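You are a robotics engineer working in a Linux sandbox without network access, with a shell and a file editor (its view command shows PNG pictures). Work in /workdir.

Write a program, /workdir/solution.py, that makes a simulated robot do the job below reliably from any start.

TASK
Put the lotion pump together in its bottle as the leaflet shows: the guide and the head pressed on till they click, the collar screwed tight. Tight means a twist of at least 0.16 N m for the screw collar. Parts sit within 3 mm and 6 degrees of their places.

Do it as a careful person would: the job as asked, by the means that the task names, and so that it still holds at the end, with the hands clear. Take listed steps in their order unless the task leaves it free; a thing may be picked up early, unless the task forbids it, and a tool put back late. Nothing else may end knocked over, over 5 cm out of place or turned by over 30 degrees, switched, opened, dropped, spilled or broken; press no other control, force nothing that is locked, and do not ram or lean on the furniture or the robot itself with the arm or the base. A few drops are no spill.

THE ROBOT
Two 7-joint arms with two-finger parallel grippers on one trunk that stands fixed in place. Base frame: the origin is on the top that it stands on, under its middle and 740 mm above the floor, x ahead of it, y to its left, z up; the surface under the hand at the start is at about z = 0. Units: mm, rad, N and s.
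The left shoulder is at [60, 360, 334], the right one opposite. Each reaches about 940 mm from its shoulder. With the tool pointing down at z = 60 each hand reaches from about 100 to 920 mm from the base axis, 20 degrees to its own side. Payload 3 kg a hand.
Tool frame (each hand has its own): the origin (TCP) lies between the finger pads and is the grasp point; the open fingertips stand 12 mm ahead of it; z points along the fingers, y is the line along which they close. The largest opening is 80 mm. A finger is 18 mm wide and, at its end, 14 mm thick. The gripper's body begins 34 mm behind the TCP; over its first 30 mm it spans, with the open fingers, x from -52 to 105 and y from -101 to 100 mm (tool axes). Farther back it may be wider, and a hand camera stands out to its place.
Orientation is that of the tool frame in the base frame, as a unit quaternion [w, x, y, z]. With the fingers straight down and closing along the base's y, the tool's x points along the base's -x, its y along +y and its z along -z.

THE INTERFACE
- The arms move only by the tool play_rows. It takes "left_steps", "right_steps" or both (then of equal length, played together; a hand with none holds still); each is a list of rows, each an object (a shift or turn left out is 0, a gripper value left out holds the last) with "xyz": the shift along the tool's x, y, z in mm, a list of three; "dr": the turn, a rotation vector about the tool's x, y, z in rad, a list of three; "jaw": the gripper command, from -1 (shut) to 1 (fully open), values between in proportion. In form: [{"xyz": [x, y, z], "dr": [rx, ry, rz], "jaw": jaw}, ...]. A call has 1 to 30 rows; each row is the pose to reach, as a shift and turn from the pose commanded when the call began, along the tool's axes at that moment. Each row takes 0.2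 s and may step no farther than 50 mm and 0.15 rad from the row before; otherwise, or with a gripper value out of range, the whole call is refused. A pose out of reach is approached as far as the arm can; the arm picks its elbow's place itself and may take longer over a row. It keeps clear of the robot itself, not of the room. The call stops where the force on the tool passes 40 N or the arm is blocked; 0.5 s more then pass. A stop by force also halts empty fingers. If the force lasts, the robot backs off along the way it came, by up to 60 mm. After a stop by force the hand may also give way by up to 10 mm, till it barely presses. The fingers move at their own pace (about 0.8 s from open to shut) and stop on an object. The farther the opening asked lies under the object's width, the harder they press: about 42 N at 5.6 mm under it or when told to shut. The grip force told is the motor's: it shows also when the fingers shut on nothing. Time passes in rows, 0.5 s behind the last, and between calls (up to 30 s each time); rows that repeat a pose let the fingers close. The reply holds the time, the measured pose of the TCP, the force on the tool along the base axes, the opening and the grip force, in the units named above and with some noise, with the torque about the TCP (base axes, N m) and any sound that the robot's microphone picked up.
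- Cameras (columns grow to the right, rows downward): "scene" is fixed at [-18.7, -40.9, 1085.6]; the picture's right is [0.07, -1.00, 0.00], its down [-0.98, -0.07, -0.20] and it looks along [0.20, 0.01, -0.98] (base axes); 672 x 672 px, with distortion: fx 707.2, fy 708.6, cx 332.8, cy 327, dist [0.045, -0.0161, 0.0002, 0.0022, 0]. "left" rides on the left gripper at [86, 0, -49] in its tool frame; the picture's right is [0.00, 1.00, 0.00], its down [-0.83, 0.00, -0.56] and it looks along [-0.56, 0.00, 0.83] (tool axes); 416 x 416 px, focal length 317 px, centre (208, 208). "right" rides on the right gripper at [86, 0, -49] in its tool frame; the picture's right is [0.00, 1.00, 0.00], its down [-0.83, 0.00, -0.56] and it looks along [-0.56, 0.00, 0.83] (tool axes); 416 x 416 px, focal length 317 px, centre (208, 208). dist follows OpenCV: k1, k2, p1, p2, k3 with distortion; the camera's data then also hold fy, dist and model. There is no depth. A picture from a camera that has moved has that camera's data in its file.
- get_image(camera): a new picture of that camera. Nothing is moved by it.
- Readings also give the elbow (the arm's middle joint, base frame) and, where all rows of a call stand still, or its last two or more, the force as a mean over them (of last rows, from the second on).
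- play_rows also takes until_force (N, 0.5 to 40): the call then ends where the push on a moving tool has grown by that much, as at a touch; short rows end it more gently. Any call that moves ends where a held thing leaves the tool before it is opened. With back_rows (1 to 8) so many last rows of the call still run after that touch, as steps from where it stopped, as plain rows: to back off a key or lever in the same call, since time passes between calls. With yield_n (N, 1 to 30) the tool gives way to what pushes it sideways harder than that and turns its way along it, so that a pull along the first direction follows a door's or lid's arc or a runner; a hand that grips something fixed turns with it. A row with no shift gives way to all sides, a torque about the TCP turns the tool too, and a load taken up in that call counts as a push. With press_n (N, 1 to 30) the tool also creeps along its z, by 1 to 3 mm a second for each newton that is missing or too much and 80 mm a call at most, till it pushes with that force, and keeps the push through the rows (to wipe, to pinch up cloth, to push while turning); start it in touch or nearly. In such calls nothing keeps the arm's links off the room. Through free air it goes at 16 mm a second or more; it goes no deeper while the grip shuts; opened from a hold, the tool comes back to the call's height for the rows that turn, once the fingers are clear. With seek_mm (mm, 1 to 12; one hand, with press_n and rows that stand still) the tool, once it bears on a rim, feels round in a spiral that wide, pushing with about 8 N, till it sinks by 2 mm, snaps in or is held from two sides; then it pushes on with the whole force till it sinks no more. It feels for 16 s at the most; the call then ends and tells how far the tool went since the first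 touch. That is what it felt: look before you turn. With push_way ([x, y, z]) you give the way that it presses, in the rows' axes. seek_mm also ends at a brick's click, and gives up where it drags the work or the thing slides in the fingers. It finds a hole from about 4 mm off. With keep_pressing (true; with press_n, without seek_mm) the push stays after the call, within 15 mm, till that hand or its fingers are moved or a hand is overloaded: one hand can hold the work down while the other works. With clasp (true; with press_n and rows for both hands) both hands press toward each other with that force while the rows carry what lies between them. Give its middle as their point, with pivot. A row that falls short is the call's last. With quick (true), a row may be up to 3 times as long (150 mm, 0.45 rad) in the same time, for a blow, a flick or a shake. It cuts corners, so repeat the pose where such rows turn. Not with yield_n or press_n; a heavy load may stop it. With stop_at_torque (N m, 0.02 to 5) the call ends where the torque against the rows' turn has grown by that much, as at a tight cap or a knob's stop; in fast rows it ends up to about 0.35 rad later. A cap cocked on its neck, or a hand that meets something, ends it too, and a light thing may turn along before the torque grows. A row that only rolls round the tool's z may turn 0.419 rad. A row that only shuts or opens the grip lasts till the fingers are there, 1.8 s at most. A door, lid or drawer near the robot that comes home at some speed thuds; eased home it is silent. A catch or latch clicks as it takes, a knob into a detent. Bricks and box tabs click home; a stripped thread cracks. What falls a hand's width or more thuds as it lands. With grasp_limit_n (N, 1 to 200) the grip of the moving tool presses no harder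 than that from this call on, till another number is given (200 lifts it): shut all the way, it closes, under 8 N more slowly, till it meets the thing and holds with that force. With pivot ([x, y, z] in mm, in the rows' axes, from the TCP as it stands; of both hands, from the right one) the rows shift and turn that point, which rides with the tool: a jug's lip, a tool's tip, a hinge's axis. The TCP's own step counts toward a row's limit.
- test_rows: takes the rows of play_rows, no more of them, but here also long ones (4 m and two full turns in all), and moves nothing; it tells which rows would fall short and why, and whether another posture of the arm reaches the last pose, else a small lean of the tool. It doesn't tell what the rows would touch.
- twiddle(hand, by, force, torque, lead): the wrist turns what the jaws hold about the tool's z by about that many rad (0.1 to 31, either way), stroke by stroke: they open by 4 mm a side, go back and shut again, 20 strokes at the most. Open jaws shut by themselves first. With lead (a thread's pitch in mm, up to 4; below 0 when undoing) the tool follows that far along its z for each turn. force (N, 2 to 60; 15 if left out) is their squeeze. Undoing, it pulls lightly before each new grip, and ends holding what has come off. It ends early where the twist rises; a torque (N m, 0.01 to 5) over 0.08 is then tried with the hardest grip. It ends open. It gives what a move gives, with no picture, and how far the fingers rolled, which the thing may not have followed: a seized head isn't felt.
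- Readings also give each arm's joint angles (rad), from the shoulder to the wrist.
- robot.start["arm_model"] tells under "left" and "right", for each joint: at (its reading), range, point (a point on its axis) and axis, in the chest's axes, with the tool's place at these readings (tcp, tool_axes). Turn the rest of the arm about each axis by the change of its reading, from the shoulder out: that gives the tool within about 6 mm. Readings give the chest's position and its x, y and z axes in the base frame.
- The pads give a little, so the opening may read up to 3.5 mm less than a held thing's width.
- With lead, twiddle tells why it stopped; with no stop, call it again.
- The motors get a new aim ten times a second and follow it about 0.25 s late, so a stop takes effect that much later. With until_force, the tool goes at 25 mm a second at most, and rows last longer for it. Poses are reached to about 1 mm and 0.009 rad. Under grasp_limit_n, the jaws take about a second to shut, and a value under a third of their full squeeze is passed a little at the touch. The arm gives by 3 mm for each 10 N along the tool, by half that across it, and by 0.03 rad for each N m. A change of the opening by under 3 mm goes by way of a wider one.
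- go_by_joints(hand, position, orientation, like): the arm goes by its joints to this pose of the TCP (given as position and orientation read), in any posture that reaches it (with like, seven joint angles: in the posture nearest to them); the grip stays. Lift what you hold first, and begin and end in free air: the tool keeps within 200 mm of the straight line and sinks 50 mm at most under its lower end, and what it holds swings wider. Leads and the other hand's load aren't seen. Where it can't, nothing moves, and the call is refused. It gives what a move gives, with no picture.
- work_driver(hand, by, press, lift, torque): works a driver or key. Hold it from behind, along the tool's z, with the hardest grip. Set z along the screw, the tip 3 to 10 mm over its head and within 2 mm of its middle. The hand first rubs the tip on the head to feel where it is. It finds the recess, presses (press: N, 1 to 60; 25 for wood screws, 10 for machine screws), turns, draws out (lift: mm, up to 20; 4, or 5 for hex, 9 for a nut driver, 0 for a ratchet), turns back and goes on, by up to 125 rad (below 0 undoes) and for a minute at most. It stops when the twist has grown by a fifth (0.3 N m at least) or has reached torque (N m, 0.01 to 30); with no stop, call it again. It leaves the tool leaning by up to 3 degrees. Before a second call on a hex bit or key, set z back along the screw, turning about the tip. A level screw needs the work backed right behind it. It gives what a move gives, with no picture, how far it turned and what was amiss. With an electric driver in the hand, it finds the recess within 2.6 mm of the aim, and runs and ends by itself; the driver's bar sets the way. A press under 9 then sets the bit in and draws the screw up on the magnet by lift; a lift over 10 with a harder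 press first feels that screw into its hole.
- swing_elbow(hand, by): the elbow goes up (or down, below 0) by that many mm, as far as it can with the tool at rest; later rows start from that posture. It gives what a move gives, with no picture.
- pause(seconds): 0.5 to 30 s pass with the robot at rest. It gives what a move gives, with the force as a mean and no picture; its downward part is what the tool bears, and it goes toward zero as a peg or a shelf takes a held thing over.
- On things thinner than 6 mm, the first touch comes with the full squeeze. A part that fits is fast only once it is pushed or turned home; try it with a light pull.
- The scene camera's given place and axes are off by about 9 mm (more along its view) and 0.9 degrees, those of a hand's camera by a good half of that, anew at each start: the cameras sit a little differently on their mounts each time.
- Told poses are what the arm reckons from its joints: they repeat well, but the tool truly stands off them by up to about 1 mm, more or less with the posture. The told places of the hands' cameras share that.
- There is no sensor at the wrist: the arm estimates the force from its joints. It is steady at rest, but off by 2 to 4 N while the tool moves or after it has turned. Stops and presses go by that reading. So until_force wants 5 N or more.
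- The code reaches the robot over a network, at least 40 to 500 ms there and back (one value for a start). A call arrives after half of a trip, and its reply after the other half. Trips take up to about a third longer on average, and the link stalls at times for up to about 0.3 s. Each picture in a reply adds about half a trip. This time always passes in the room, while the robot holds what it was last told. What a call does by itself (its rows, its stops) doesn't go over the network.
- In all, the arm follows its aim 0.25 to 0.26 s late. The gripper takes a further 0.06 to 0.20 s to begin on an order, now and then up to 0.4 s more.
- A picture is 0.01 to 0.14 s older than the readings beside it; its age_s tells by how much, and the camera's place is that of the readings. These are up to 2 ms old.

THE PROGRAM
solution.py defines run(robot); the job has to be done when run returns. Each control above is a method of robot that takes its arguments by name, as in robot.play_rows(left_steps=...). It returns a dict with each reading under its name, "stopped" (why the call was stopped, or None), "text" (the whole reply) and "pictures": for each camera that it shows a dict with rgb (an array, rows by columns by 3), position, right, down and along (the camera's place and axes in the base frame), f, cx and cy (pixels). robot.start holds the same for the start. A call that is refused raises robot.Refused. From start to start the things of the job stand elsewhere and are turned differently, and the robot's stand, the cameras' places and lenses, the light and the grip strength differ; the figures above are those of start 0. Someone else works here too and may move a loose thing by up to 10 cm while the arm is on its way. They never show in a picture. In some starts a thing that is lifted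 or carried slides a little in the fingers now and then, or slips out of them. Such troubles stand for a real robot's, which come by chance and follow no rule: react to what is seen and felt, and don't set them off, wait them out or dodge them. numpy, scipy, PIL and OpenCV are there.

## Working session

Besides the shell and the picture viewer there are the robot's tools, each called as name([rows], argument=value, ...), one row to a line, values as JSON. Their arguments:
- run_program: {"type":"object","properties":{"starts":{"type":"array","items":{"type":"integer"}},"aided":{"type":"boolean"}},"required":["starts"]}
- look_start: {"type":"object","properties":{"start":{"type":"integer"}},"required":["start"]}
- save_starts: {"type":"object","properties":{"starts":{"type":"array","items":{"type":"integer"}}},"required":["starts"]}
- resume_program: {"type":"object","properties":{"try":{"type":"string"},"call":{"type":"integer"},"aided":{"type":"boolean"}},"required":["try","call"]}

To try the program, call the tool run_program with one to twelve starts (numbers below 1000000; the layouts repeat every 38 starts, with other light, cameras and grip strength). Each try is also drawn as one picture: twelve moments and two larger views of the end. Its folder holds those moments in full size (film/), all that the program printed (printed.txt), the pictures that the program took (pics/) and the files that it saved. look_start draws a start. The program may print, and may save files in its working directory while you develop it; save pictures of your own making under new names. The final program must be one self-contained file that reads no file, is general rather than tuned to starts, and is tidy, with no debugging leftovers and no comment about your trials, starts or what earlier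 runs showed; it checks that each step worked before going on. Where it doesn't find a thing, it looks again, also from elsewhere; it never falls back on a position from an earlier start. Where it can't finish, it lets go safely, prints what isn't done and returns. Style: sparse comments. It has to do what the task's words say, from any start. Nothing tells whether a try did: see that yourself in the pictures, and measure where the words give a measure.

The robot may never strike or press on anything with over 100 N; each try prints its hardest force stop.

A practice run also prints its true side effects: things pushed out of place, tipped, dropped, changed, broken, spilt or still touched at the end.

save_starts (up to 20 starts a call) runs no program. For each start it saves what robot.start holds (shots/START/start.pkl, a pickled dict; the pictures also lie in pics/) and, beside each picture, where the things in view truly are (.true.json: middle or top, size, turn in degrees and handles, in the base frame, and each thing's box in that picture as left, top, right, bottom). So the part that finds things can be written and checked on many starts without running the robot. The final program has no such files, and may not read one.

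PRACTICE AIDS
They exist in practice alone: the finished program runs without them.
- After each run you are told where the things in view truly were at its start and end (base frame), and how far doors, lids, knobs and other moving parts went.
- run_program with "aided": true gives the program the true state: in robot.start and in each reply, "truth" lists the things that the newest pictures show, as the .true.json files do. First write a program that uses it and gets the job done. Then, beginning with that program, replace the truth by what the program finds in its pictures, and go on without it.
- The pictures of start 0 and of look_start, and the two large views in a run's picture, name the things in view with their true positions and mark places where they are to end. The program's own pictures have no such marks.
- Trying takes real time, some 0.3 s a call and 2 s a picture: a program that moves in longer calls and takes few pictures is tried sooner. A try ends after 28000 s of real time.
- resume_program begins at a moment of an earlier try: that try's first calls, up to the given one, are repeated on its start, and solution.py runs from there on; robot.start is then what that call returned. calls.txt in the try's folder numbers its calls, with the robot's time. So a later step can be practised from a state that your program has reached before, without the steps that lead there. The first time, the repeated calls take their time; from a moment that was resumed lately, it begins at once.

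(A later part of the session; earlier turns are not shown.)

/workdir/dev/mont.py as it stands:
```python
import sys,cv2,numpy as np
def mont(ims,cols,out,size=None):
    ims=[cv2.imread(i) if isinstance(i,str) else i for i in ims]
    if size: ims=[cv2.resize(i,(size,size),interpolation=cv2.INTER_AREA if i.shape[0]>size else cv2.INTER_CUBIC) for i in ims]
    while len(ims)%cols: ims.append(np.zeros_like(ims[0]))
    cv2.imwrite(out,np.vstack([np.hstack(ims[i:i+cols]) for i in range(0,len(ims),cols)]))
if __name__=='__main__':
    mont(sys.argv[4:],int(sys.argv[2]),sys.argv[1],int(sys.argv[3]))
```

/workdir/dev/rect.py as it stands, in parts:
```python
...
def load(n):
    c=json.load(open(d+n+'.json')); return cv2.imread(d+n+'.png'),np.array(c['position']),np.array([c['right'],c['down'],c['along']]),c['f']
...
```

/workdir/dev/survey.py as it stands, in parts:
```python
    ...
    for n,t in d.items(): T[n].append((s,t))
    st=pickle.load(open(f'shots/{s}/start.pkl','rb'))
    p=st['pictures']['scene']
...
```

View /workdir/view/a.jpg

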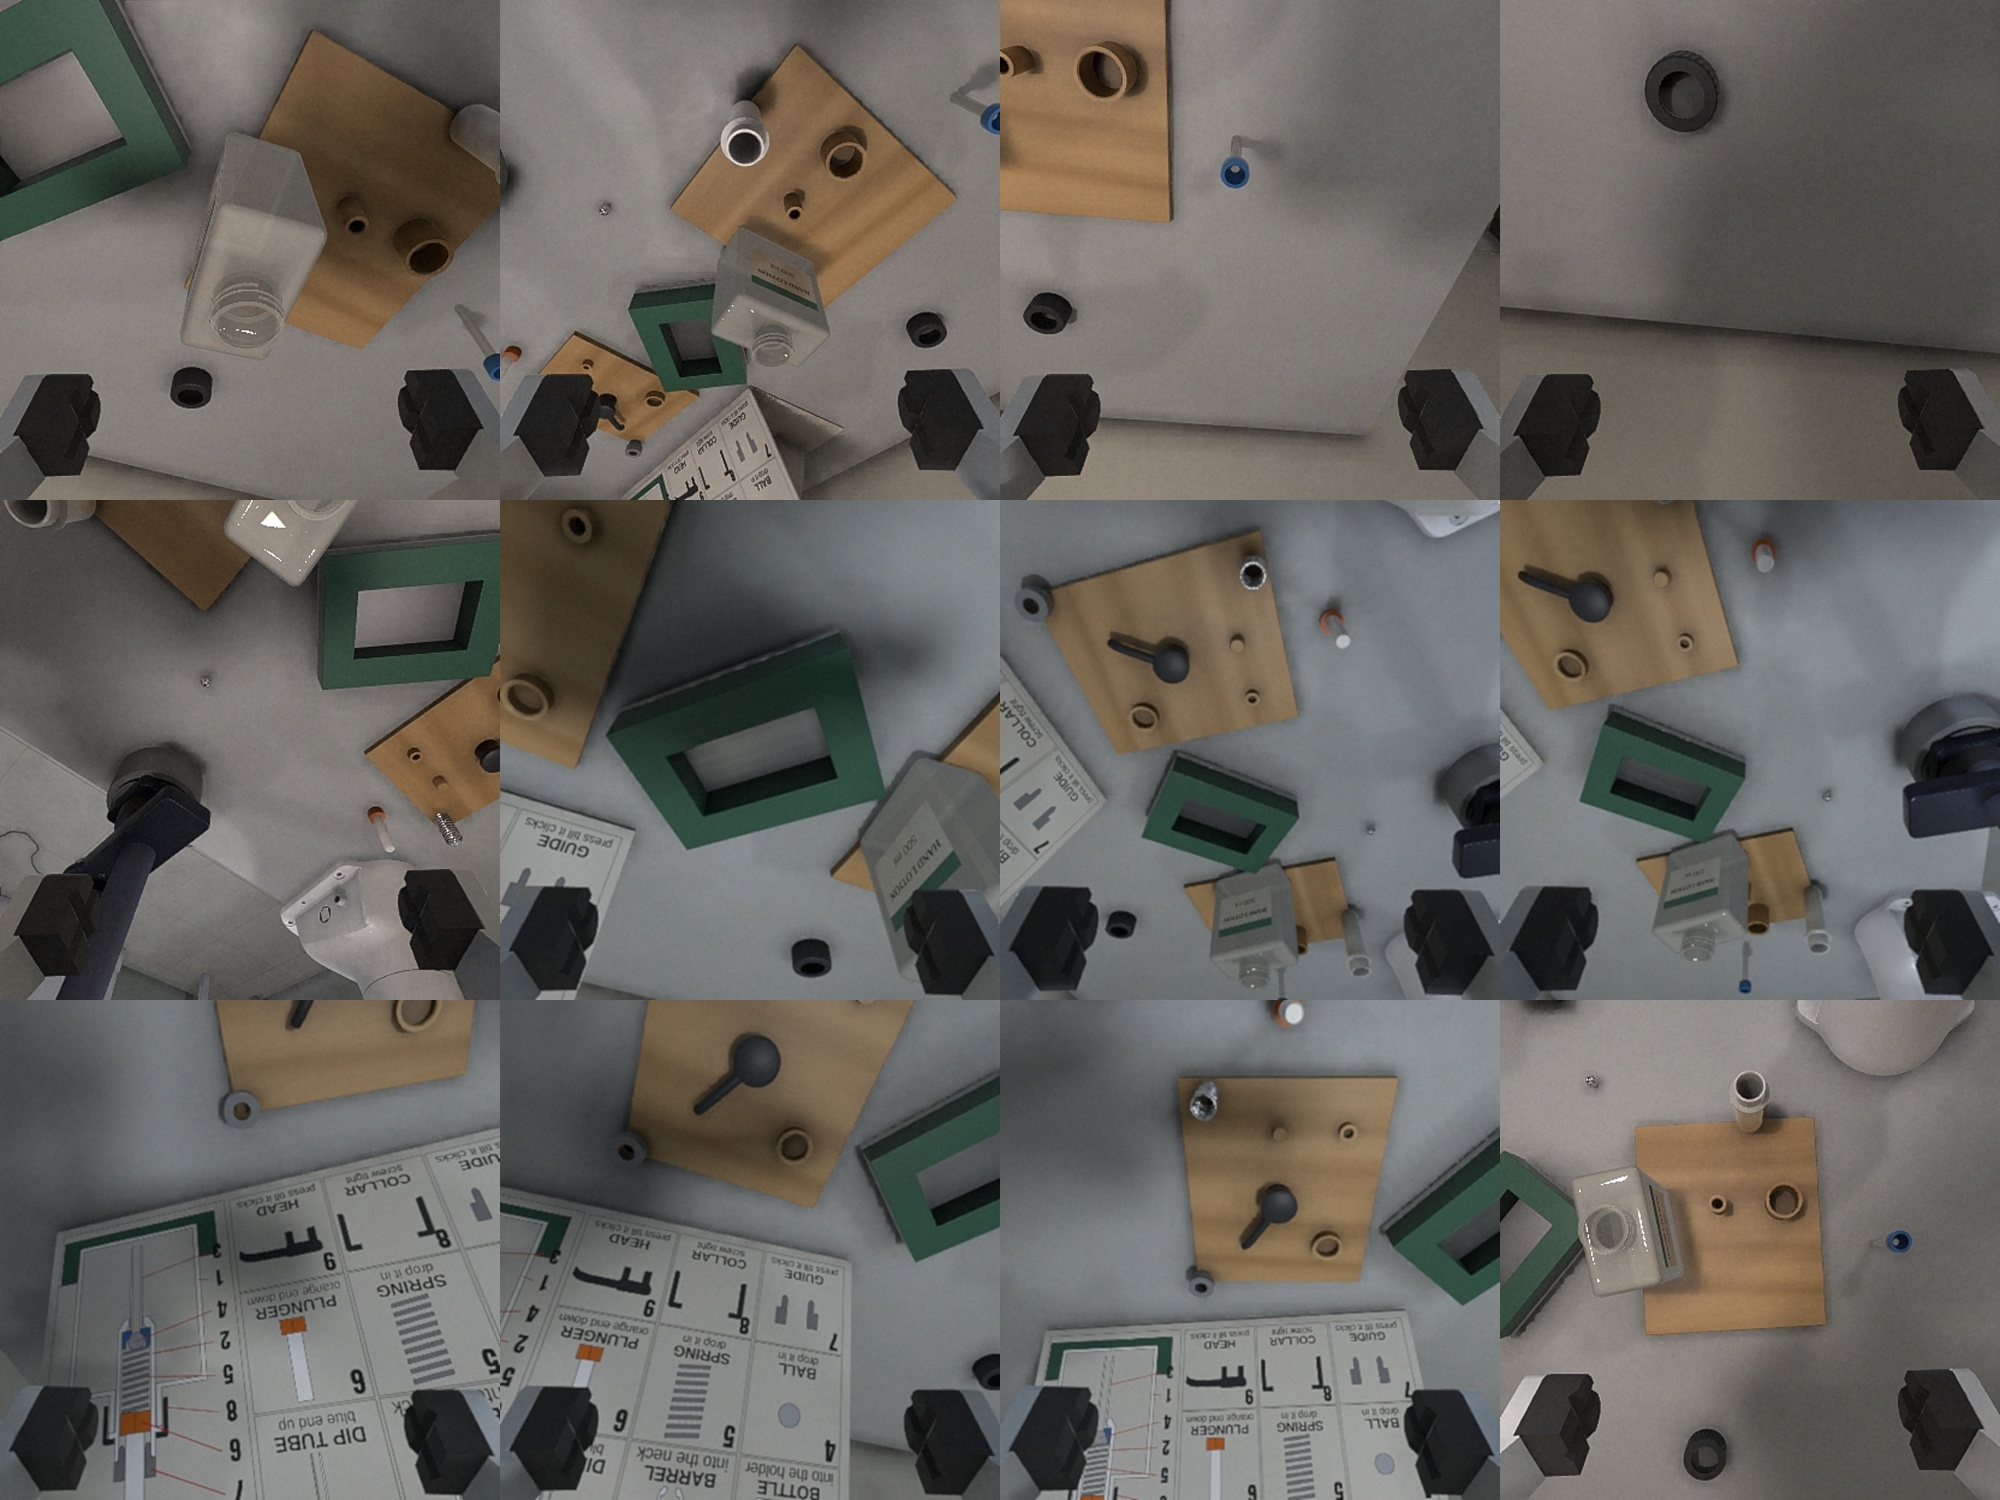

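```bash
cd /workdir; mkdir -p src; cat > src/00_math.py <<'E'
"""Assembles the lotion pump in its bottle. Lengths in mm, angles in rad, base frame."""
import itertools

import cv2
import numpy as np
from scipy.optimize import least_squares
from scipy.spatial.transform import Rotation

EX, EY, EZ = np.eye(3)
DOWN = np.diag([-1.0, 1.0, -1.0])


class Trouble(Exception):
    """A step did not work."""


def norm(v):
    return np.linalg.norm(v, axis=-1)


def unit(v):
    return v / np.maximum(norm(v), 1e-9)[..., None]


def turn(vector):
    return Rotation.from_rotvec(vector).as_matrix()


def turn_of(R):
    return Rotation.from_matrix(R).as_rotvec()


def about(axis, angle):
    angle = np.asarray(angle, float)
    i, j = (axis + 1) % 3, (axis + 2) % 3
    R = np.zeros(angle.shape + (3, 3))
    R[..., axis, axis] = 1
    R[..., i, i] = R[..., j, j] = np.cos(angle)
    R[..., j, i] = np.sin(angle)
    R[..., i, j] = -R[..., j, i]
    return R


def pose(R=np.eye(3), p=(0, 0, 0)):
    R, p = np.asarray(R, float), np.asarray(p, float)
    T = np.zeros(np.broadcast_shapes(R.shape[:-2], p.shape[:-1]) + (4, 4))
    T[..., :3, :3], T[..., :3, 3], T[..., 3, 3] = R, p, 1
    return T


def shift(x=0, y=0, z=0):
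    return pose(p=(x, y, z))


def inv(T):
    return np.linalg.inv(T)


def apply(T, points):
    return np.asarray(points, float) @ T[:3, :3].T + T[:3, 3]


def wrap(angle):
    return (angle + np.pi) % (2 * np.pi) - np.pi


E
cat > src/10_kin.py <<'E'
# Arm kinematics

UPPER_ARM = np.array([82.5, 0, 316])
FOREARM = np.array([-82.5, 0, 384])
WRIST_TO_TCP = np.array([-88.0, 0, 207])


class Chain:
    def __init__(self, model, chest):
        self.shoulder = np.add(model['point'][0], chest)
        self.low, self.high = np.array(model['range']).T
        self.signs = np.ones(7)
        self.signs[::2] = np.sign(model['axis'][0][2])

    def frames(self, q):
        """Poses of the upper arm, forearm, wrist and tool."""
        q = np.moveaxis(q * self.signs, -1, 0)
        upper = about(2, q[0]) @ about(1, q[1]) @ about(2, q[2])
        fore = upper @ about(1, q[3])
        rolled = fore @ about(2, q[4])
        bent = rolled @ about(1, q[5])
        elbow = self.shoulder + upper @ UPPER_ARM
        wrist = elbow + fore @ FOREARM
        return (pose(upper, elbow), pose(rolled, wrist), pose(bent, wrist),
                pose(bent @ about(2, q[6]), wrist + bent @ WRIST_TO_TCP))

    def tool(self, q):
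        return self.frames(q)[3]

    def slack(self, q):
        return np.minimum(q - self.low, self.high - q).min(-1)

    def postures(self, T, step=0.06):
        """Joint angles that reach the poses T, and the index of the pose that each reaches."""
        T = np.reshape(T, (-1, 1, 4, 4))
        q7 = np.arange(self.low[6], self.high[6], step) * self.signs[6]
        bent = T[..., :3, :3] @ about(2, -q7)
        back = np.einsum('...ji,...j', bent, self.shoulder - T[..., :3, 3]) + WRIST_TO_TCP
        a, b = norm(UPPER_ARM), norm(FOREARM)
        with np.errstate(invalid='ignore'):
            q4 = np.arccos((norm(back) ** 2 - a * a - b * b) / (2 * a * b)) + np.arccos(UPPER_ARM @ FOREARM / (a * b))
            seen = -(about(1, -q4) @ UPPER_ARM + FOREARM)
            spread = np.arccos(seen[..., 2] / np.hypot(back[..., 0], back[..., 2]))
        index, column = np.nonzero(np.isfinite(spread))
        bent, back, q4, seen, spread = (v[index, column] for v in (bent, back, q4, seen, spread))
        found = []
        for wrist_side in (1, -1):
            q6 = wrist_side * spread - np.arctan2(back[:, 0], back[:, 2])
            w = np.einsum('nij,nj->ni', about(1, q6), back)
            q5 = np.arctan2(0, seen[:, 0]) - np.arctan2(w[:, 1], w[:, 0])
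            U = bent @ about(1, -q6) @ about(2, -q5) @ about(1, -q4)
            for s in (1, -1):
                q = wrap(np.stack([np.arctan2(s * U[:, 1, 2], s * U[:, 0, 2]), s * np.arccos(U[:, 2, 2].clip(-1, 1)),
                                   np.arctan2(s * U[:, 2, 1], -s * U[:, 2, 0]), q4, q5, q6], 1))
                found.append(np.c_[q, q7[column]] * self.signs)
        q, index = np.concatenate(found), np.tile(index, 4)
        within = self.slack(q) > 0
        return q[within], index[within]

    def jacobian(self, q):
        T = self.tool(q[..., None, :] + np.vstack([np.zeros(7), 1e-5 * np.eye(7)]))
        return T[..., 0, :, :], np.swapaxes(pose_gap(T[..., :1, :, :], T[..., 1:, :, :]), -1, -2) / 1e-5

    def follow(self, q, T, rounds=3):
        """The postures next to q that reach the nearby poses T; NaN where there is none."""
        for _ in range(rounds):
            here, J = self.jacobian(q)
            Jt = np.swapaxes(J, -1, -2)
            step = (Jt @ np.linalg.solve(J @ Jt + 25 * np.eye(6), pose_gap(here, T)[..., None]))[..., 0]
            q = q + step.clip(-0.3, 0.3)
        return np.where((norm(pose_gap(self.tool(q), T)) < 1)[..., None], q, np.nan)


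def pose_gap(A, B):
    """Shift and small turn from A to B, the turn weighted as at a 300 mm lever."""
    twist = np.cross(A[..., :3, :3], B[..., :3, :3], axis=-2).sum(-1) / 2
    return np.concatenate([B[..., :3, 3] - A[..., :3, 3], 300 * twist], -1)


E
cat > dev/t1.py <<'E'
import time,pickle
def run(robot):
    st=robot.start
    C={h:Chain(st['arm_model'][h],st['chest position']) for h in('left','right')}
    last={'r':st}
    def go(h,T,fn=None):
        q,_=C[h].postures(T,0.02)
        cost=q[:,2]**2+.3*q[:,4]**2+0.05/C[h].slack(q) if fn is None else fn(q)
        q=q[np.argmin(cost)]
        x,y,z,w=Rotation.from_matrix(T[:3,:3]).as_quat()
        t=time.time()
        try:
            o=robot.go_by_joints(hand=h,position=T[:3,3].tolist(),orientation=[w,x,y,z],like=q.tolist())
        except robot.Refused as e:
            print('refused',e); return
        print(h,'real %.1f sim %.1f'%(time.time()-t,o['clock']-last['r']['clock']),'dq %.2f'%np.abs(q-last['r'][h+'_joint angles']).max(),q.round(2),np.round(o[h+'_joint angles']-q,2),np.round(o[h+'_position']-T[:3,3],1),np.round(C[h].tool(np.array(o[h+'_joint angles']))[:3,3]-o[h+'_position'],1),o['stopped'],[k for k in o if k not in st])
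        last['r']=o
    go('right',pose(DOWN,[450,-200,400]))
    go('left',pose(DOWN,[400,360,400]))
    go('right',pose(DOWN,[330,-100,250]))
    Rl=about(0,-0.97)@about(2,-np.pi/2)@DOWN
    go('left',pose(Rl,[330,250,370])); robot.get_image(camera='left')
    go('right',pose(about(2,np.pi/2)@DOWN,[330,-100,250])); robot.get_image(camera='left')
    go('left',pose(Rl,[330,70,310])); robot.get_image(camera='left')
    go('left',pose(Rl,[330,250,370]))
    go('right',pose(DOWN,[400,-360,400]))
    go('left',pose(about(0,-0.6)@about(2,-np.pi/2)@DOWN,[0,170,180])); robot.get_image(camera='left')
    go('left',pose(about(1,0.4)@about(2,np.pi)@DOWN,[190,0,220])); robot.get_image(camera='left')
    go('left',pose(DOWN,[227,480,200]),lambda q:-C['left'].slack(q)); robot.get_image(camera='left')
    o=robot.play_rows(left_steps=[dict(xyz=[0,0,20*k]) for k in range(1,6)]); print(o['text'])
    o=robot.play_rows(left_steps=[dict(xyz=[20*k,0,0]) for k in range(1,6)]); print(o['text'],o['stopped'])
E
cat src/00_math.py src/10_kin.py dev/t1.py > solution.py; python3 -c "
exec(open('solution.py').read())
st=pickle.load(open('shots/0/start.pkl','rb'))
for h in ('left','right'):
    c=Chain(st['arm_model'][h],st['chest position']);q=np.array(st[h+'_joint angles']);T=c.tool(q);print(T.round(3),st[h+'_position'])
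    t=time.time();Q,i=c.postures(T);print(len(Q),np.abs(c.tool(Q)-T).max(),time.time()-t)
    print(c.follow(q,shift(20,10,30)@T))
c=Chain(st['arm_model']['left'],st['chest position'])
for T in [pose(about(0,-0.6)@about(2,-np.pi/2)@DOWN,[0,170,180]),pose(about(1,0.4)@about(2,np.pi)@DOWN,[190,0,220]),pose(DOWN,[227,480,200]),pose(DOWN,[227,480,100]),pose(DOWN,[227,480,15])]:
    Q,i=c.postures(T); print(len(Q), Q[np.argmax(c.slack(Q))].round(2) if len(Q) else '')
"
```

```text
[[-1.00000e+00 -1.00000e-03 -0.00000e+00  6.00582e+02]
 [-1.00000e-03  1.00000e+00  0.00000e+00  2.73736e+02]
 [ 0.00000e+00  0.00000e+00 -1.00000e+00  3.41859e+02]
 [ 0.00000e+00  0.00000e+00  0.00000e+00  1.00000e+00]] [600.5, 274.0, 342.0]
56 1.6484591469634324e-12 0.0009310245513916016
[ 9.48407962e-02  2.79343986e-02  4.06992834e-02  1.93002003e+00
 -1.62992786e-03  1.18407033e+00  1.37140848e-01]
[[-1.00000e+00  2.00000e-03 -1.00000e-03  5.38178e+02]
 [ 2.00000e-03  1.00000e+00  0.00000e+00 -1.54296e+02]
 [ 1.00000e-03  0.00000e+00 -1.00000e+00  2.76974e+02]
 [ 0.00000e+00  0.00000e+00  0.00000e+00  1.00000e+00]] [538.2, -153.0, 276.9]
56 1.6484591469634324e-12 0.0005669593811035156
[ 3.27324229e-01  1.21117914e-02  8.14589179e-02  2.12086424e+00
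 -7.93518218e-04  1.00911359e+00  4.11422707e-01]
0 
58 [-0.41 -1.18  1.31  2.5   1.22  1.8  -2.93]
0 
66 [-1.92  0.16  1.48  2.82  2.64 -0.34 -3.11]
75 [-0.8   0.34 -0.05  2.77 -2.59 -0.03  1.75]
```

```bash
cd /workdir; python3 - <<'E'
s=open('dev/t1.py').read()
s=s.replace("about(0,-0.6)@about(2,-np.pi/2)@DOWN,[0,170,180]","about(2,-2.3)@about(1,-0.4)@DOWN,[200,100,190]")
s=s.replace("pose(DOWN,[227,480,200])","pose(about(1,0.5)@DOWN,[227,480,200])")
s=s.replace("        cost=q[","        if not len(q): print('none'); return\n        cost=q[")
s=s.replace("xyz=[0,0,20*k]","xyz=[0,0,10*k]")
open('dev/t1.py','w').write(s)
E
cat src/00_math.py src/10_kin.py dev/t1.py > solution.py
```

```text
(no output)
```

run_program(starts=[0], aided=true)

```text
start 0: the program ran to its end; ended at 36 s after 19 calls; force stops 0; side effects: none; picture: runs/006_start0/film.png
truly, at the start (base frame, mm): bottle holder middle [309.0, -31.0, 19.0], turned -40.0 degrees; oblong lotion bottle middle [301.0, 110.0, 76.0], turned -169.0 degrees; pump barrel middle [182.0, 214.0, 52.0], turned 93.0 degrees; dip tube middle [311.0, 345.0, 38.0], turned 99.0 degrees; steel valve ball middle [136.0, 48.0, 6.0], turned 30.0 degrees; pump spring middle [207.0, -281.0, 29.0], turned 167.0 degrees; pump plunger middle [151.0, -223.0, 31.0], turned -21.0 degrees; stem guide middle [388.0, -299.0, 18.0], turned 179.0 degrees; screw collar middle [528.0, 164.0, 11.0], turned -147.0 degrees; pump head middle [312.0, -235.0, 21.0], turned -34.0 degrees; lotion pump leaflet middle [552.0, -275.0, 133.0], turned -85.0 degrees; small pump parts board middle [295.0, -220.0, 11.0], turned -90.0 degrees
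truly, at the end (base frame, mm): bottle holder middle [309.0, -31.0, 19.0], turned -40.0 degrees; oblong lotion bottle middle [315.0, 404.0, 54.0], turned -126.0 degrees; pump barrel middle [172.0, 263.0, 16.0], turned -16.0 degrees; dip tube middle [298.0, 450.0, 16.0], turned 171.0 degrees; steel valve ball middle [136.0, 48.0, 6.0], turned 30.0 degrees; pump spring middle [207.0, -281.0, 29.0], turned 167.0 degrees; pump plunger middle [151.0, -223.0, 31.0], turned -21.0 degrees; stem guide middle [388.0, -299.0, 18.0], turned 179.0 degrees; screw collar middle [528.0, 164.0, 11.0], turned -147.0 degrees; pump head middle [312.0, -235.0, 21.0], turned -34.0 degrees; large pump parts board middle [289.0, 372.0, 20.0], turned -75.0 degrees; lotion pump leaflet middle [552.0, -275.0, 133.0], turned -85.0 degrees; small pump parts board middle [295.0, -220.0, 11.0], turned -90.0 degrees
1] [-0.4 -0.   0. ] None []
left real 1.2 sim 2.7 dq 0.95 [-0.15 -0.88 -0.04  2.87  0.92  1.46 -2.01] [ 0.04 -0.   -0.03  0.   -0.01 -0.02  0.01] [-0.1  0.   0.2] [-0.4 -0.1  0. ] None []
right real 1.6 sim 2.2 dq 0.80 [-0.02 -0.7   0.01  2.54  0.01  1.3  -0.01] [ 0.   -0.   -0.01 -0.   -0.    0.   -0.  ] [-0.4 -0.4  0.4] [-0.2 -0.4  0.3] None []
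left real 1.5 sim 2.4 dq 0.92 [ 0.18 -0.78  0.85  2.99  1.16  1.09 -2.21] [-0. -0.  0.  0.  0.  0. -0.] [-0.2  0.2 -0.3] [-0.2  0.1 -0. ] None []
left real 1.3 sim 2.7 dq 0.95 [ 1.12 -0.22 -0.03  2.61  0.42  0.98 -2.33] [-0.03 -0.    0.03 -0.    0.01  0.   -0.01] [-0.1 -0.1  0. ] [ 0.2 -0.1  0.2] None []
left real 3.9 sim 6.9 dq 3.47 [-2.38  1.53  1.89  2.85 -1.    2.06  0.55] [-0.01 -0.04  0.01  0.01  0.01 -0.03 -0.02] [-0.5  0.2  0.2] [ 0.1 -0.4 -0.1] None []
clock: 34.6
left_position: [202.8, 480.1, 156.1]
left_orientation: [-0.248, -0.001, 0.969, 0.001]
left_ft_force: [0.6, 1.9, 0.0]
left_torque: [-0.4, 0.13, 0.12]
left_opening: 80.0
left_finger_force: 0.1
left_joint angles: [-2.728, 0.956, 2.014, 3.005, -0.922, 1.506, 0.232]
left_elbow: [-127.9, 524.1, 545.2]
right_position: [399.8, -360.3, 400.0]
right_orientation: [0.0, 0.001, 1.0, -0.001]
right_ft_force: [-1.5, -0.1, 2.4]
right_torque: [-0.02, 0.06, 0.08]
right_opening: 80.0
right_finger_force: 0.1
right_joint angles: [-0.012, -0.7, 0.01, 2.538, 0.005, 1.304, -0.005]
right_elbow: [-79.9, -357.0, 628.9]
left joints allow a turn about the tool's z of: [0.0, -1.92]
chest position: [-0.2, -0.1, 333.9]
chest axes: [[1.0, 0.0, 0.0], [0.0, 1.0, 0.0], [0.0, 0.0, 1.0]]
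clock: 35.5
left_position: [192.1, 479.9, 161.7]
left_orientation: [-0.248, 0.0, 0.969, 0.002]
left_ft_force: [0.6, 1.3, -0.3]
left_torque: [-0.37, 0.1, -0.14]
left_opening: 80.0
left_finger_force: 0.0
left_joint angles: [-2.789, 1.011, 2.051, 3.032, -0.92, 1.552, 0.213]
left_elbow: [-146.8, 513.9, 533.9]
left hand out of reach, approached as far as the arm can: row 1 (row 1: the arm would meet the robot's body; short by 8.0 mm and 0.0 rad)
right_position: [399.8, -360.4, 400.0]
right_orientation: [0.0, 0.001, 1.0, -0.001]
right_ft_force: [-1.4, -0.2, 2.5]
right_torque: [0.06, 0.09, 0.07]
right_opening: 80.0
right_finger_force: 0.0
right_joint angles: [-0.014, -0.7, 0.01, 2.538, 0.005, 1.304, -0.005]
right_elbow: [-79.9, -357.0, 628.9]
left joints allow a turn about the tool's z of: [0.0, -1.745]
chest position: [-0.2, -0.1, 333.9]
chest axes: [[1.0, 0.0, 0.0], [0.0, 1.0, 0.0], [0.0, 0.0, 1.0]] None
```

```bash
cd /workdir; d=$(ls -d runs/* | tail -1); cut -c1-330 $d/printed.txt | head -13;  python3 dev/mont.py view/a.jpg 3 624 $(ls $d/pics/*.png | tail -n +4)
```

```text
right real 1.0 sim 1.5 dq 0.41 [ 0.4  -0.43 -0.01  2.33 -0.    1.23  0.39] [-0.01 -0.    0.01  0.    0.   -0.   -0.  ] [-0.3  0.4  0. ] [-0.1  0.2 -0.5] None []
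left real 1.3 sim 2.2 dq 0.69 [-0.01 -0.7   0.01  2.54  0.01  1.3  -0.01] [ 0. -0. -0.  0. -0. -0.  0.] [-0.3 -0.1 -0.6] [-0.1  0.5  0.2] None []
right real 1.0 sim 1.6 dq 0.41 [ 0.78 -0.41 -0.01  2.73 -0.01  0.83  0.77] [-0.02 -0.    0.02  0.    0.01  0.   -0.01] [ 0.  -0.1  0.1] [-0.4 -0.6 -0.6] None []
left real 2.5 sim 3.5 dq 2.00 [-0.15 -0.88 -0.04  2.87  0.92  1.46 -2.01] [ 0.04 -0.01 -0.03  0.   -0.02 -0.02  0.02] [-0.5  0.4  0. ] [0.1 0.  0.1] None []
right real 1.8 sim 3.3 dq 1.57 [ 0.76 -0.41  0.01  2.73  0.    0.83 -0.81] [ 0.01  0.   -0.01 -0.   -0.    0.    0.  ] [-0.1 -0.2 -0.3] [-0.3 -0.2 -0.3] None []
left real 1.3 sim 2.7 dq 0.92 [ 0.81 -0.61 -0.16  2.88  1.34  0.65 -1.97] [-0.01 -0.    0.01  0.    0.    0.   -0.  ] [0.3 0.1 0.1] [-0.4 -0.   0. ] None []
left real 1.2 sim 2.7 dq 0.95 [-0.15 -0.88 -0.04  2.87  0.92  1.46 -2.01] [ 0.04 -0.   -0.03  0.   -0.01 -0.02  0.01] [-0.1  0.   0.2] [-0.4 -0.1  0. ] None []
right real 1.6 sim 2.2 dq 0.80 [-0.02 -0.7   0.01  2.54  0.01  1.3  -0.01] [ 0.   -0.   -0.01 -0.   -0.    0.   -0.  ] [-0.4 -0.4  0.4] [-0.2 -0.4  0.3] None []
left real 1.5 sim 2.4 dq 0.92 [ 0.18 -0.78  0.85  2.99  1.16  1.09 -2.21] [-0. -0.  0.  0.  0.  0. -0.] [-0.2  0.2 -0.3] [-0.2  0.1 -0. ] None []
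left real 1.3 sim 2.7 dq 0.95 [ 1.12 -0.22 -0.03  2.61  0.42  0.98 -2.33] [-0.03 -0.    0.03 -0.    0.01  0.   -0.01] [-0.1 -0.1  0. ] [ 0.2 -0.1  0.2] None []
left real 3.9 sim 6.9 dq 3.47 [-2.38  1.53  1.89  2.85 -1.    2.06  0.55] [-0.01 -0.04  0.01  0.01  0.01 -0.03 -0.02] [-0.5  0.2  0.2] [ 0.1 -0.4 -0.1] None []
clock: 34.6
left_position: [202.8, 480.1, 156.1]
```

View /workdir/view/a.jpg

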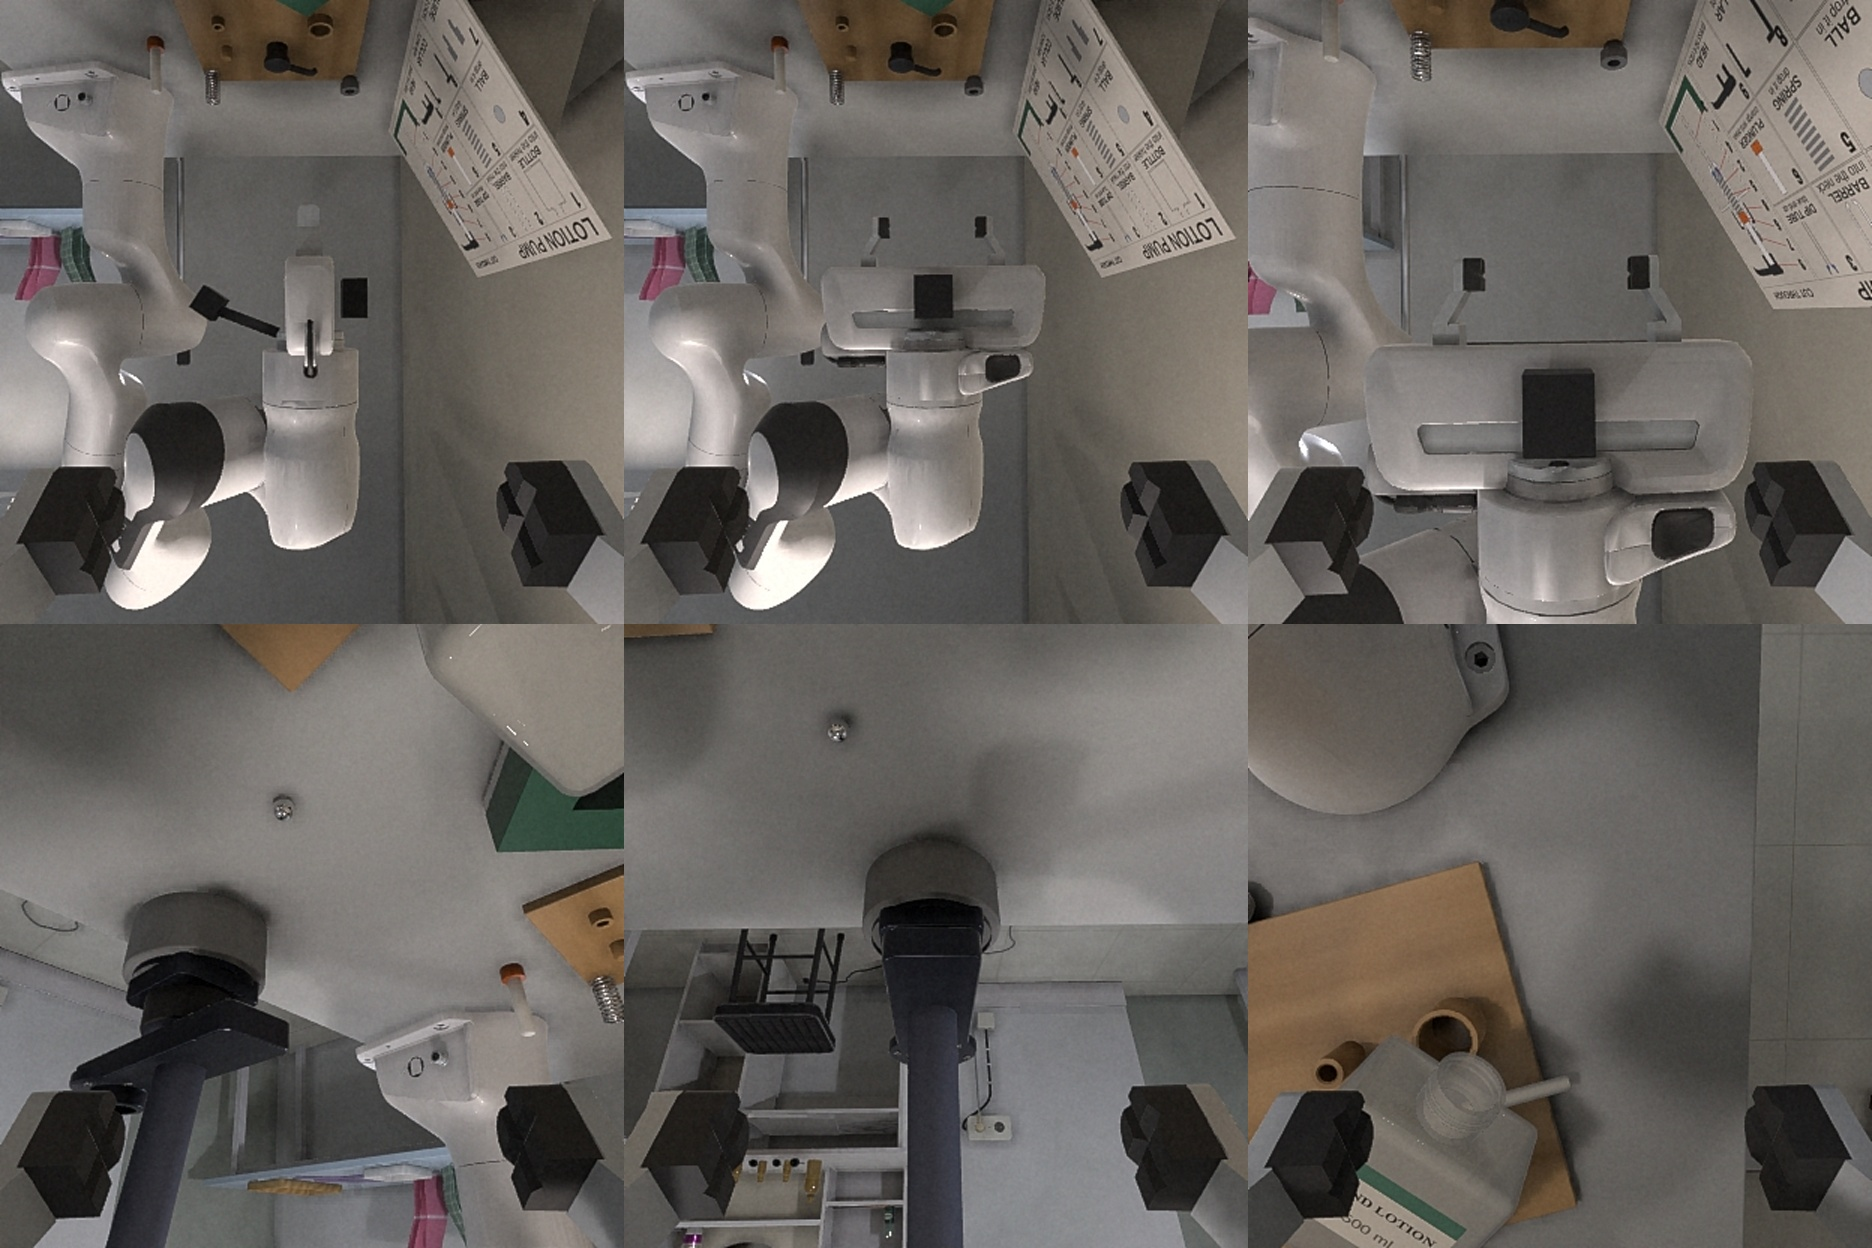

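```bash
cd /workdir; cat > dev/rect2.py <<'E'
import json,cv2,numpy as np,glob
def load(n):
    c=json.load(open(n[:-4]+'.json')); return cv2.imread(n),np.array(c['position']),np.array([c['right'],c['down'],c['along']]),c['f']
def rect(V,o,u,v,ur,vr,S,g=20,gain=1.4):
    im,p,R,F=V
    a,b=np.meshgrid(np.arange(ur[0],ur[1],1/S),np.arange(vr[1],vr[0],-1/S))
    X=np.array(o)+a[...,None]*np.array(u)+b[...,None]*np.array(v)
    c=(X-p)@R.T
    o=cv2.remap(im,(c[...,0]/c[...,2]*F+207.5).astype('f4'),(c[...,1]/c[...,2]*F+207.5).astype('f4'),cv2.INTER_CUBIC)
    o=(255*(o/255.)**(1/gain)).astype('u1'); o2=o.copy()
    for x in range(-1000,1000,g):
        cv2.line(o2,(int((x-ur[0])*S),0),(int((x-ur[0])*S),5000),(0,255,255));cv2.line(o2,(0,int((vr[1]-x)*S)),(5000,int((vr[1]-x)*S)),(0,255,255))
    o=cv2.addWeighted(o,.8,o2,.2,0)
    for x in range(-1000,1000,g):
        cv2.putText(o,str(x),(int((x-ur[0])*S)-8,12),0,.35,(0,0,255));cv2.putText(o,str(x),(0,int((vr[1]-x)*S)+3),0,.35,(0,0,255))
    return o
if __name__=='__main__':
    V=[load(n) for n in sorted(glob.glob('runs/006_start0/pics/*.png'))[3:]]
    a=rect(V[0],[330,-100,250],[-1,0,0],[0,0,1],(-80,240),(-30,370),2)
    b=rect(V[2],[330,-100,250],[-1,0,0],[0,0,1],(-120,120),(-30,170),4,10)
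    c=rect(V[3],[0,0,0],[1,0,0],[0,0,1],(-160,160),(-20,240),2)
    d=rect(V[4],[0,0,0],[0,1,0],[0,0,1],(-80,80),(-20,240),2)
    e=rect(V[0],[60,-360,0],[1,0,0],[0,0,1],(-200,120),(-20,240),2)
    cv2.imwrite('view/a.jpg',np.vstack([np.hstack([a,b]),np.hstack([c,d,e])]))
E
python3 dev/rect2.py
```

```text
(no output)
```

View /workdir/view/a.jpg

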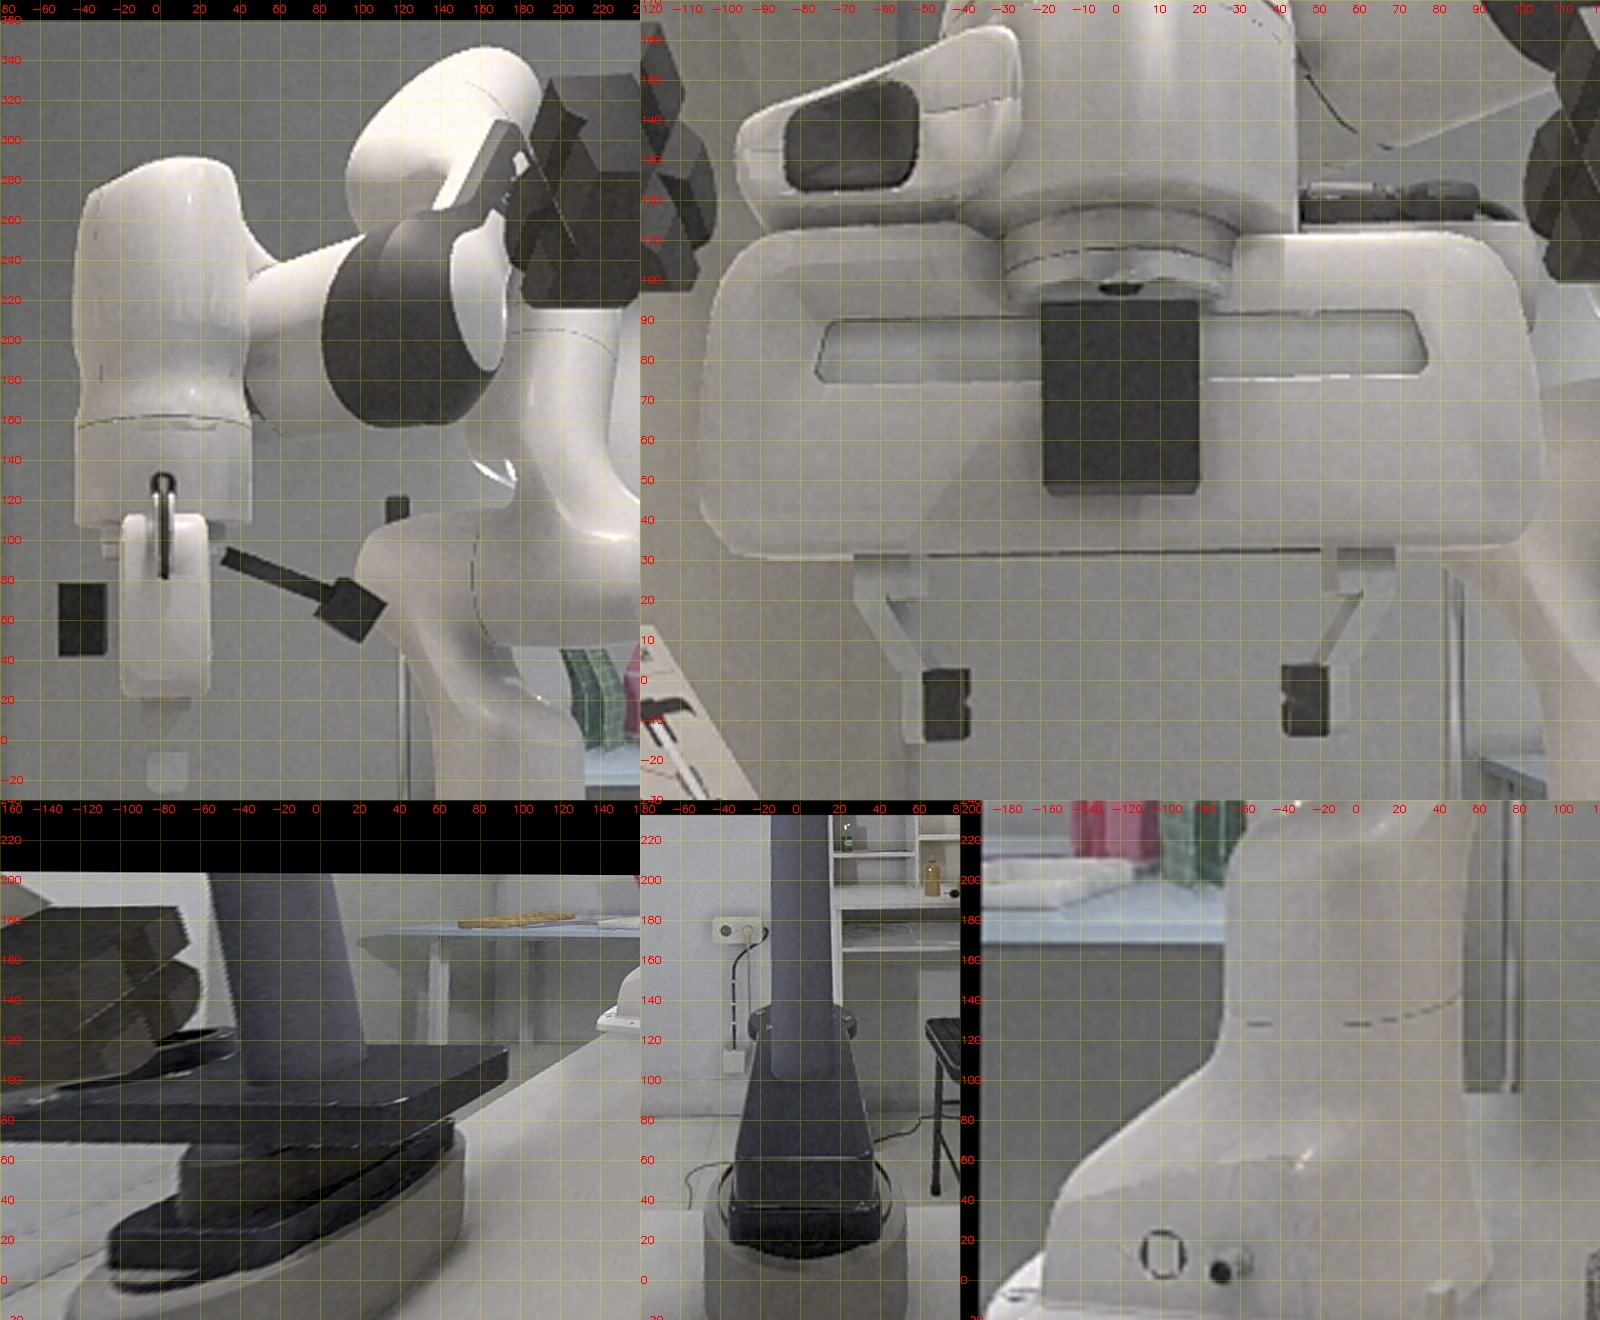

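```bash
cd /workdir; cat > dev/rect3.py <<'E'
import pickle,cv2,numpy as np,sys
sys.path.insert(0,'dev')
from mont import mont
def rect(s,z):
    p=pickle.load(open(f'shots/{s}/start.pkl','rb'))['pictures']['scene']
    S=3.6
    b,a=np.meshgrid(np.arange(1100,-1300,-S),np.arange(1000,-400,-S))
    X=np.stack([a,b,0*a+z],-1)
    c=(X-p['position'])@np.array([p['right'],p['down'],p['along']]).T
    uv=cv2.projectPoints(c.reshape(-1,3),np.zeros(3),np.zeros(3),np.array([[p['f'],0,p['cx']],[0,p.get('fy',p['f']),p['cy']],[0,0,1]]),np.array(p.get('dist',np.zeros(5))))[0].reshape(*a.shape,2).astype('f4')
    o=cv2.remap(p['rgb'][...,::-1],uv,None,cv2.INTER_LINEAR);o2=o.copy()
    for x in range(-1200,1200,100):
        cv2.line(o2,(int((1100-x)/S),0),(int((1100-x)/S),5000),(0,255,255));cv2.line(o2,(0,int((1000-x)/S)),(5000,int((1000-x)/S)),(0,255,255))
    o=cv2.addWeighted(o,.85,o2,.15,0)
    for x in range(-1200,1200,200):
        cv2.putText(o,str(x),(int((1100-x)/S)-10,12),0,.35,(0,0,255));cv2.putText(o,str(x),(0,int((1000-x)/S)+3),0,.35,(0,0,255))
    cv2.putText(o,f'{s} z{z} '+str(p.get('model')),(30,380),0,.5,(0,255,0))
    return o
mont([rect(13,0),rect(27,0),rect(31,0),rect(13,-740),rect(27,-740),rect(31,-740),rect(23,0),rect(26,0),rect(15,0),rect(29,0),rect(6,0),rect(5,0)],3,'view/a.jpg')
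# nominal mount
import scipy.spatial.transform as st
M=[]
for s in range(40):
    d=pickle.load(open(f'shots/{s}/start.pkl','rb'))
    for h in('left','right'):
        p=d['pictures'][h];q=d[h+'_orientation'];R=st.Rotation.from_quat([*q[1:],q[0]]).as_matrix()
        M.append([*(R.T@(p['position']-d[h+'_position'])),*(R.T@p['along']),*(R.T@p['right']),p['cx'],p['cy'],'dist' in p])
np.set_printoptions(suppress=True)
print(np.mean(M,0).round(4),np.std(M,0).round(4))
E
python3 dev/rect3.py
```

```text
[ 85.889    0.0072 -48.6617  -0.5623  -0.0001   0.827   -0.0001   1.
   0.0001 208.     208.       0.    ] [0.5383 0.3418 0.5485 0.0008 0.0009 0.0005 0.0012 0.     0.0007 0.
 0.     0.    ]
```

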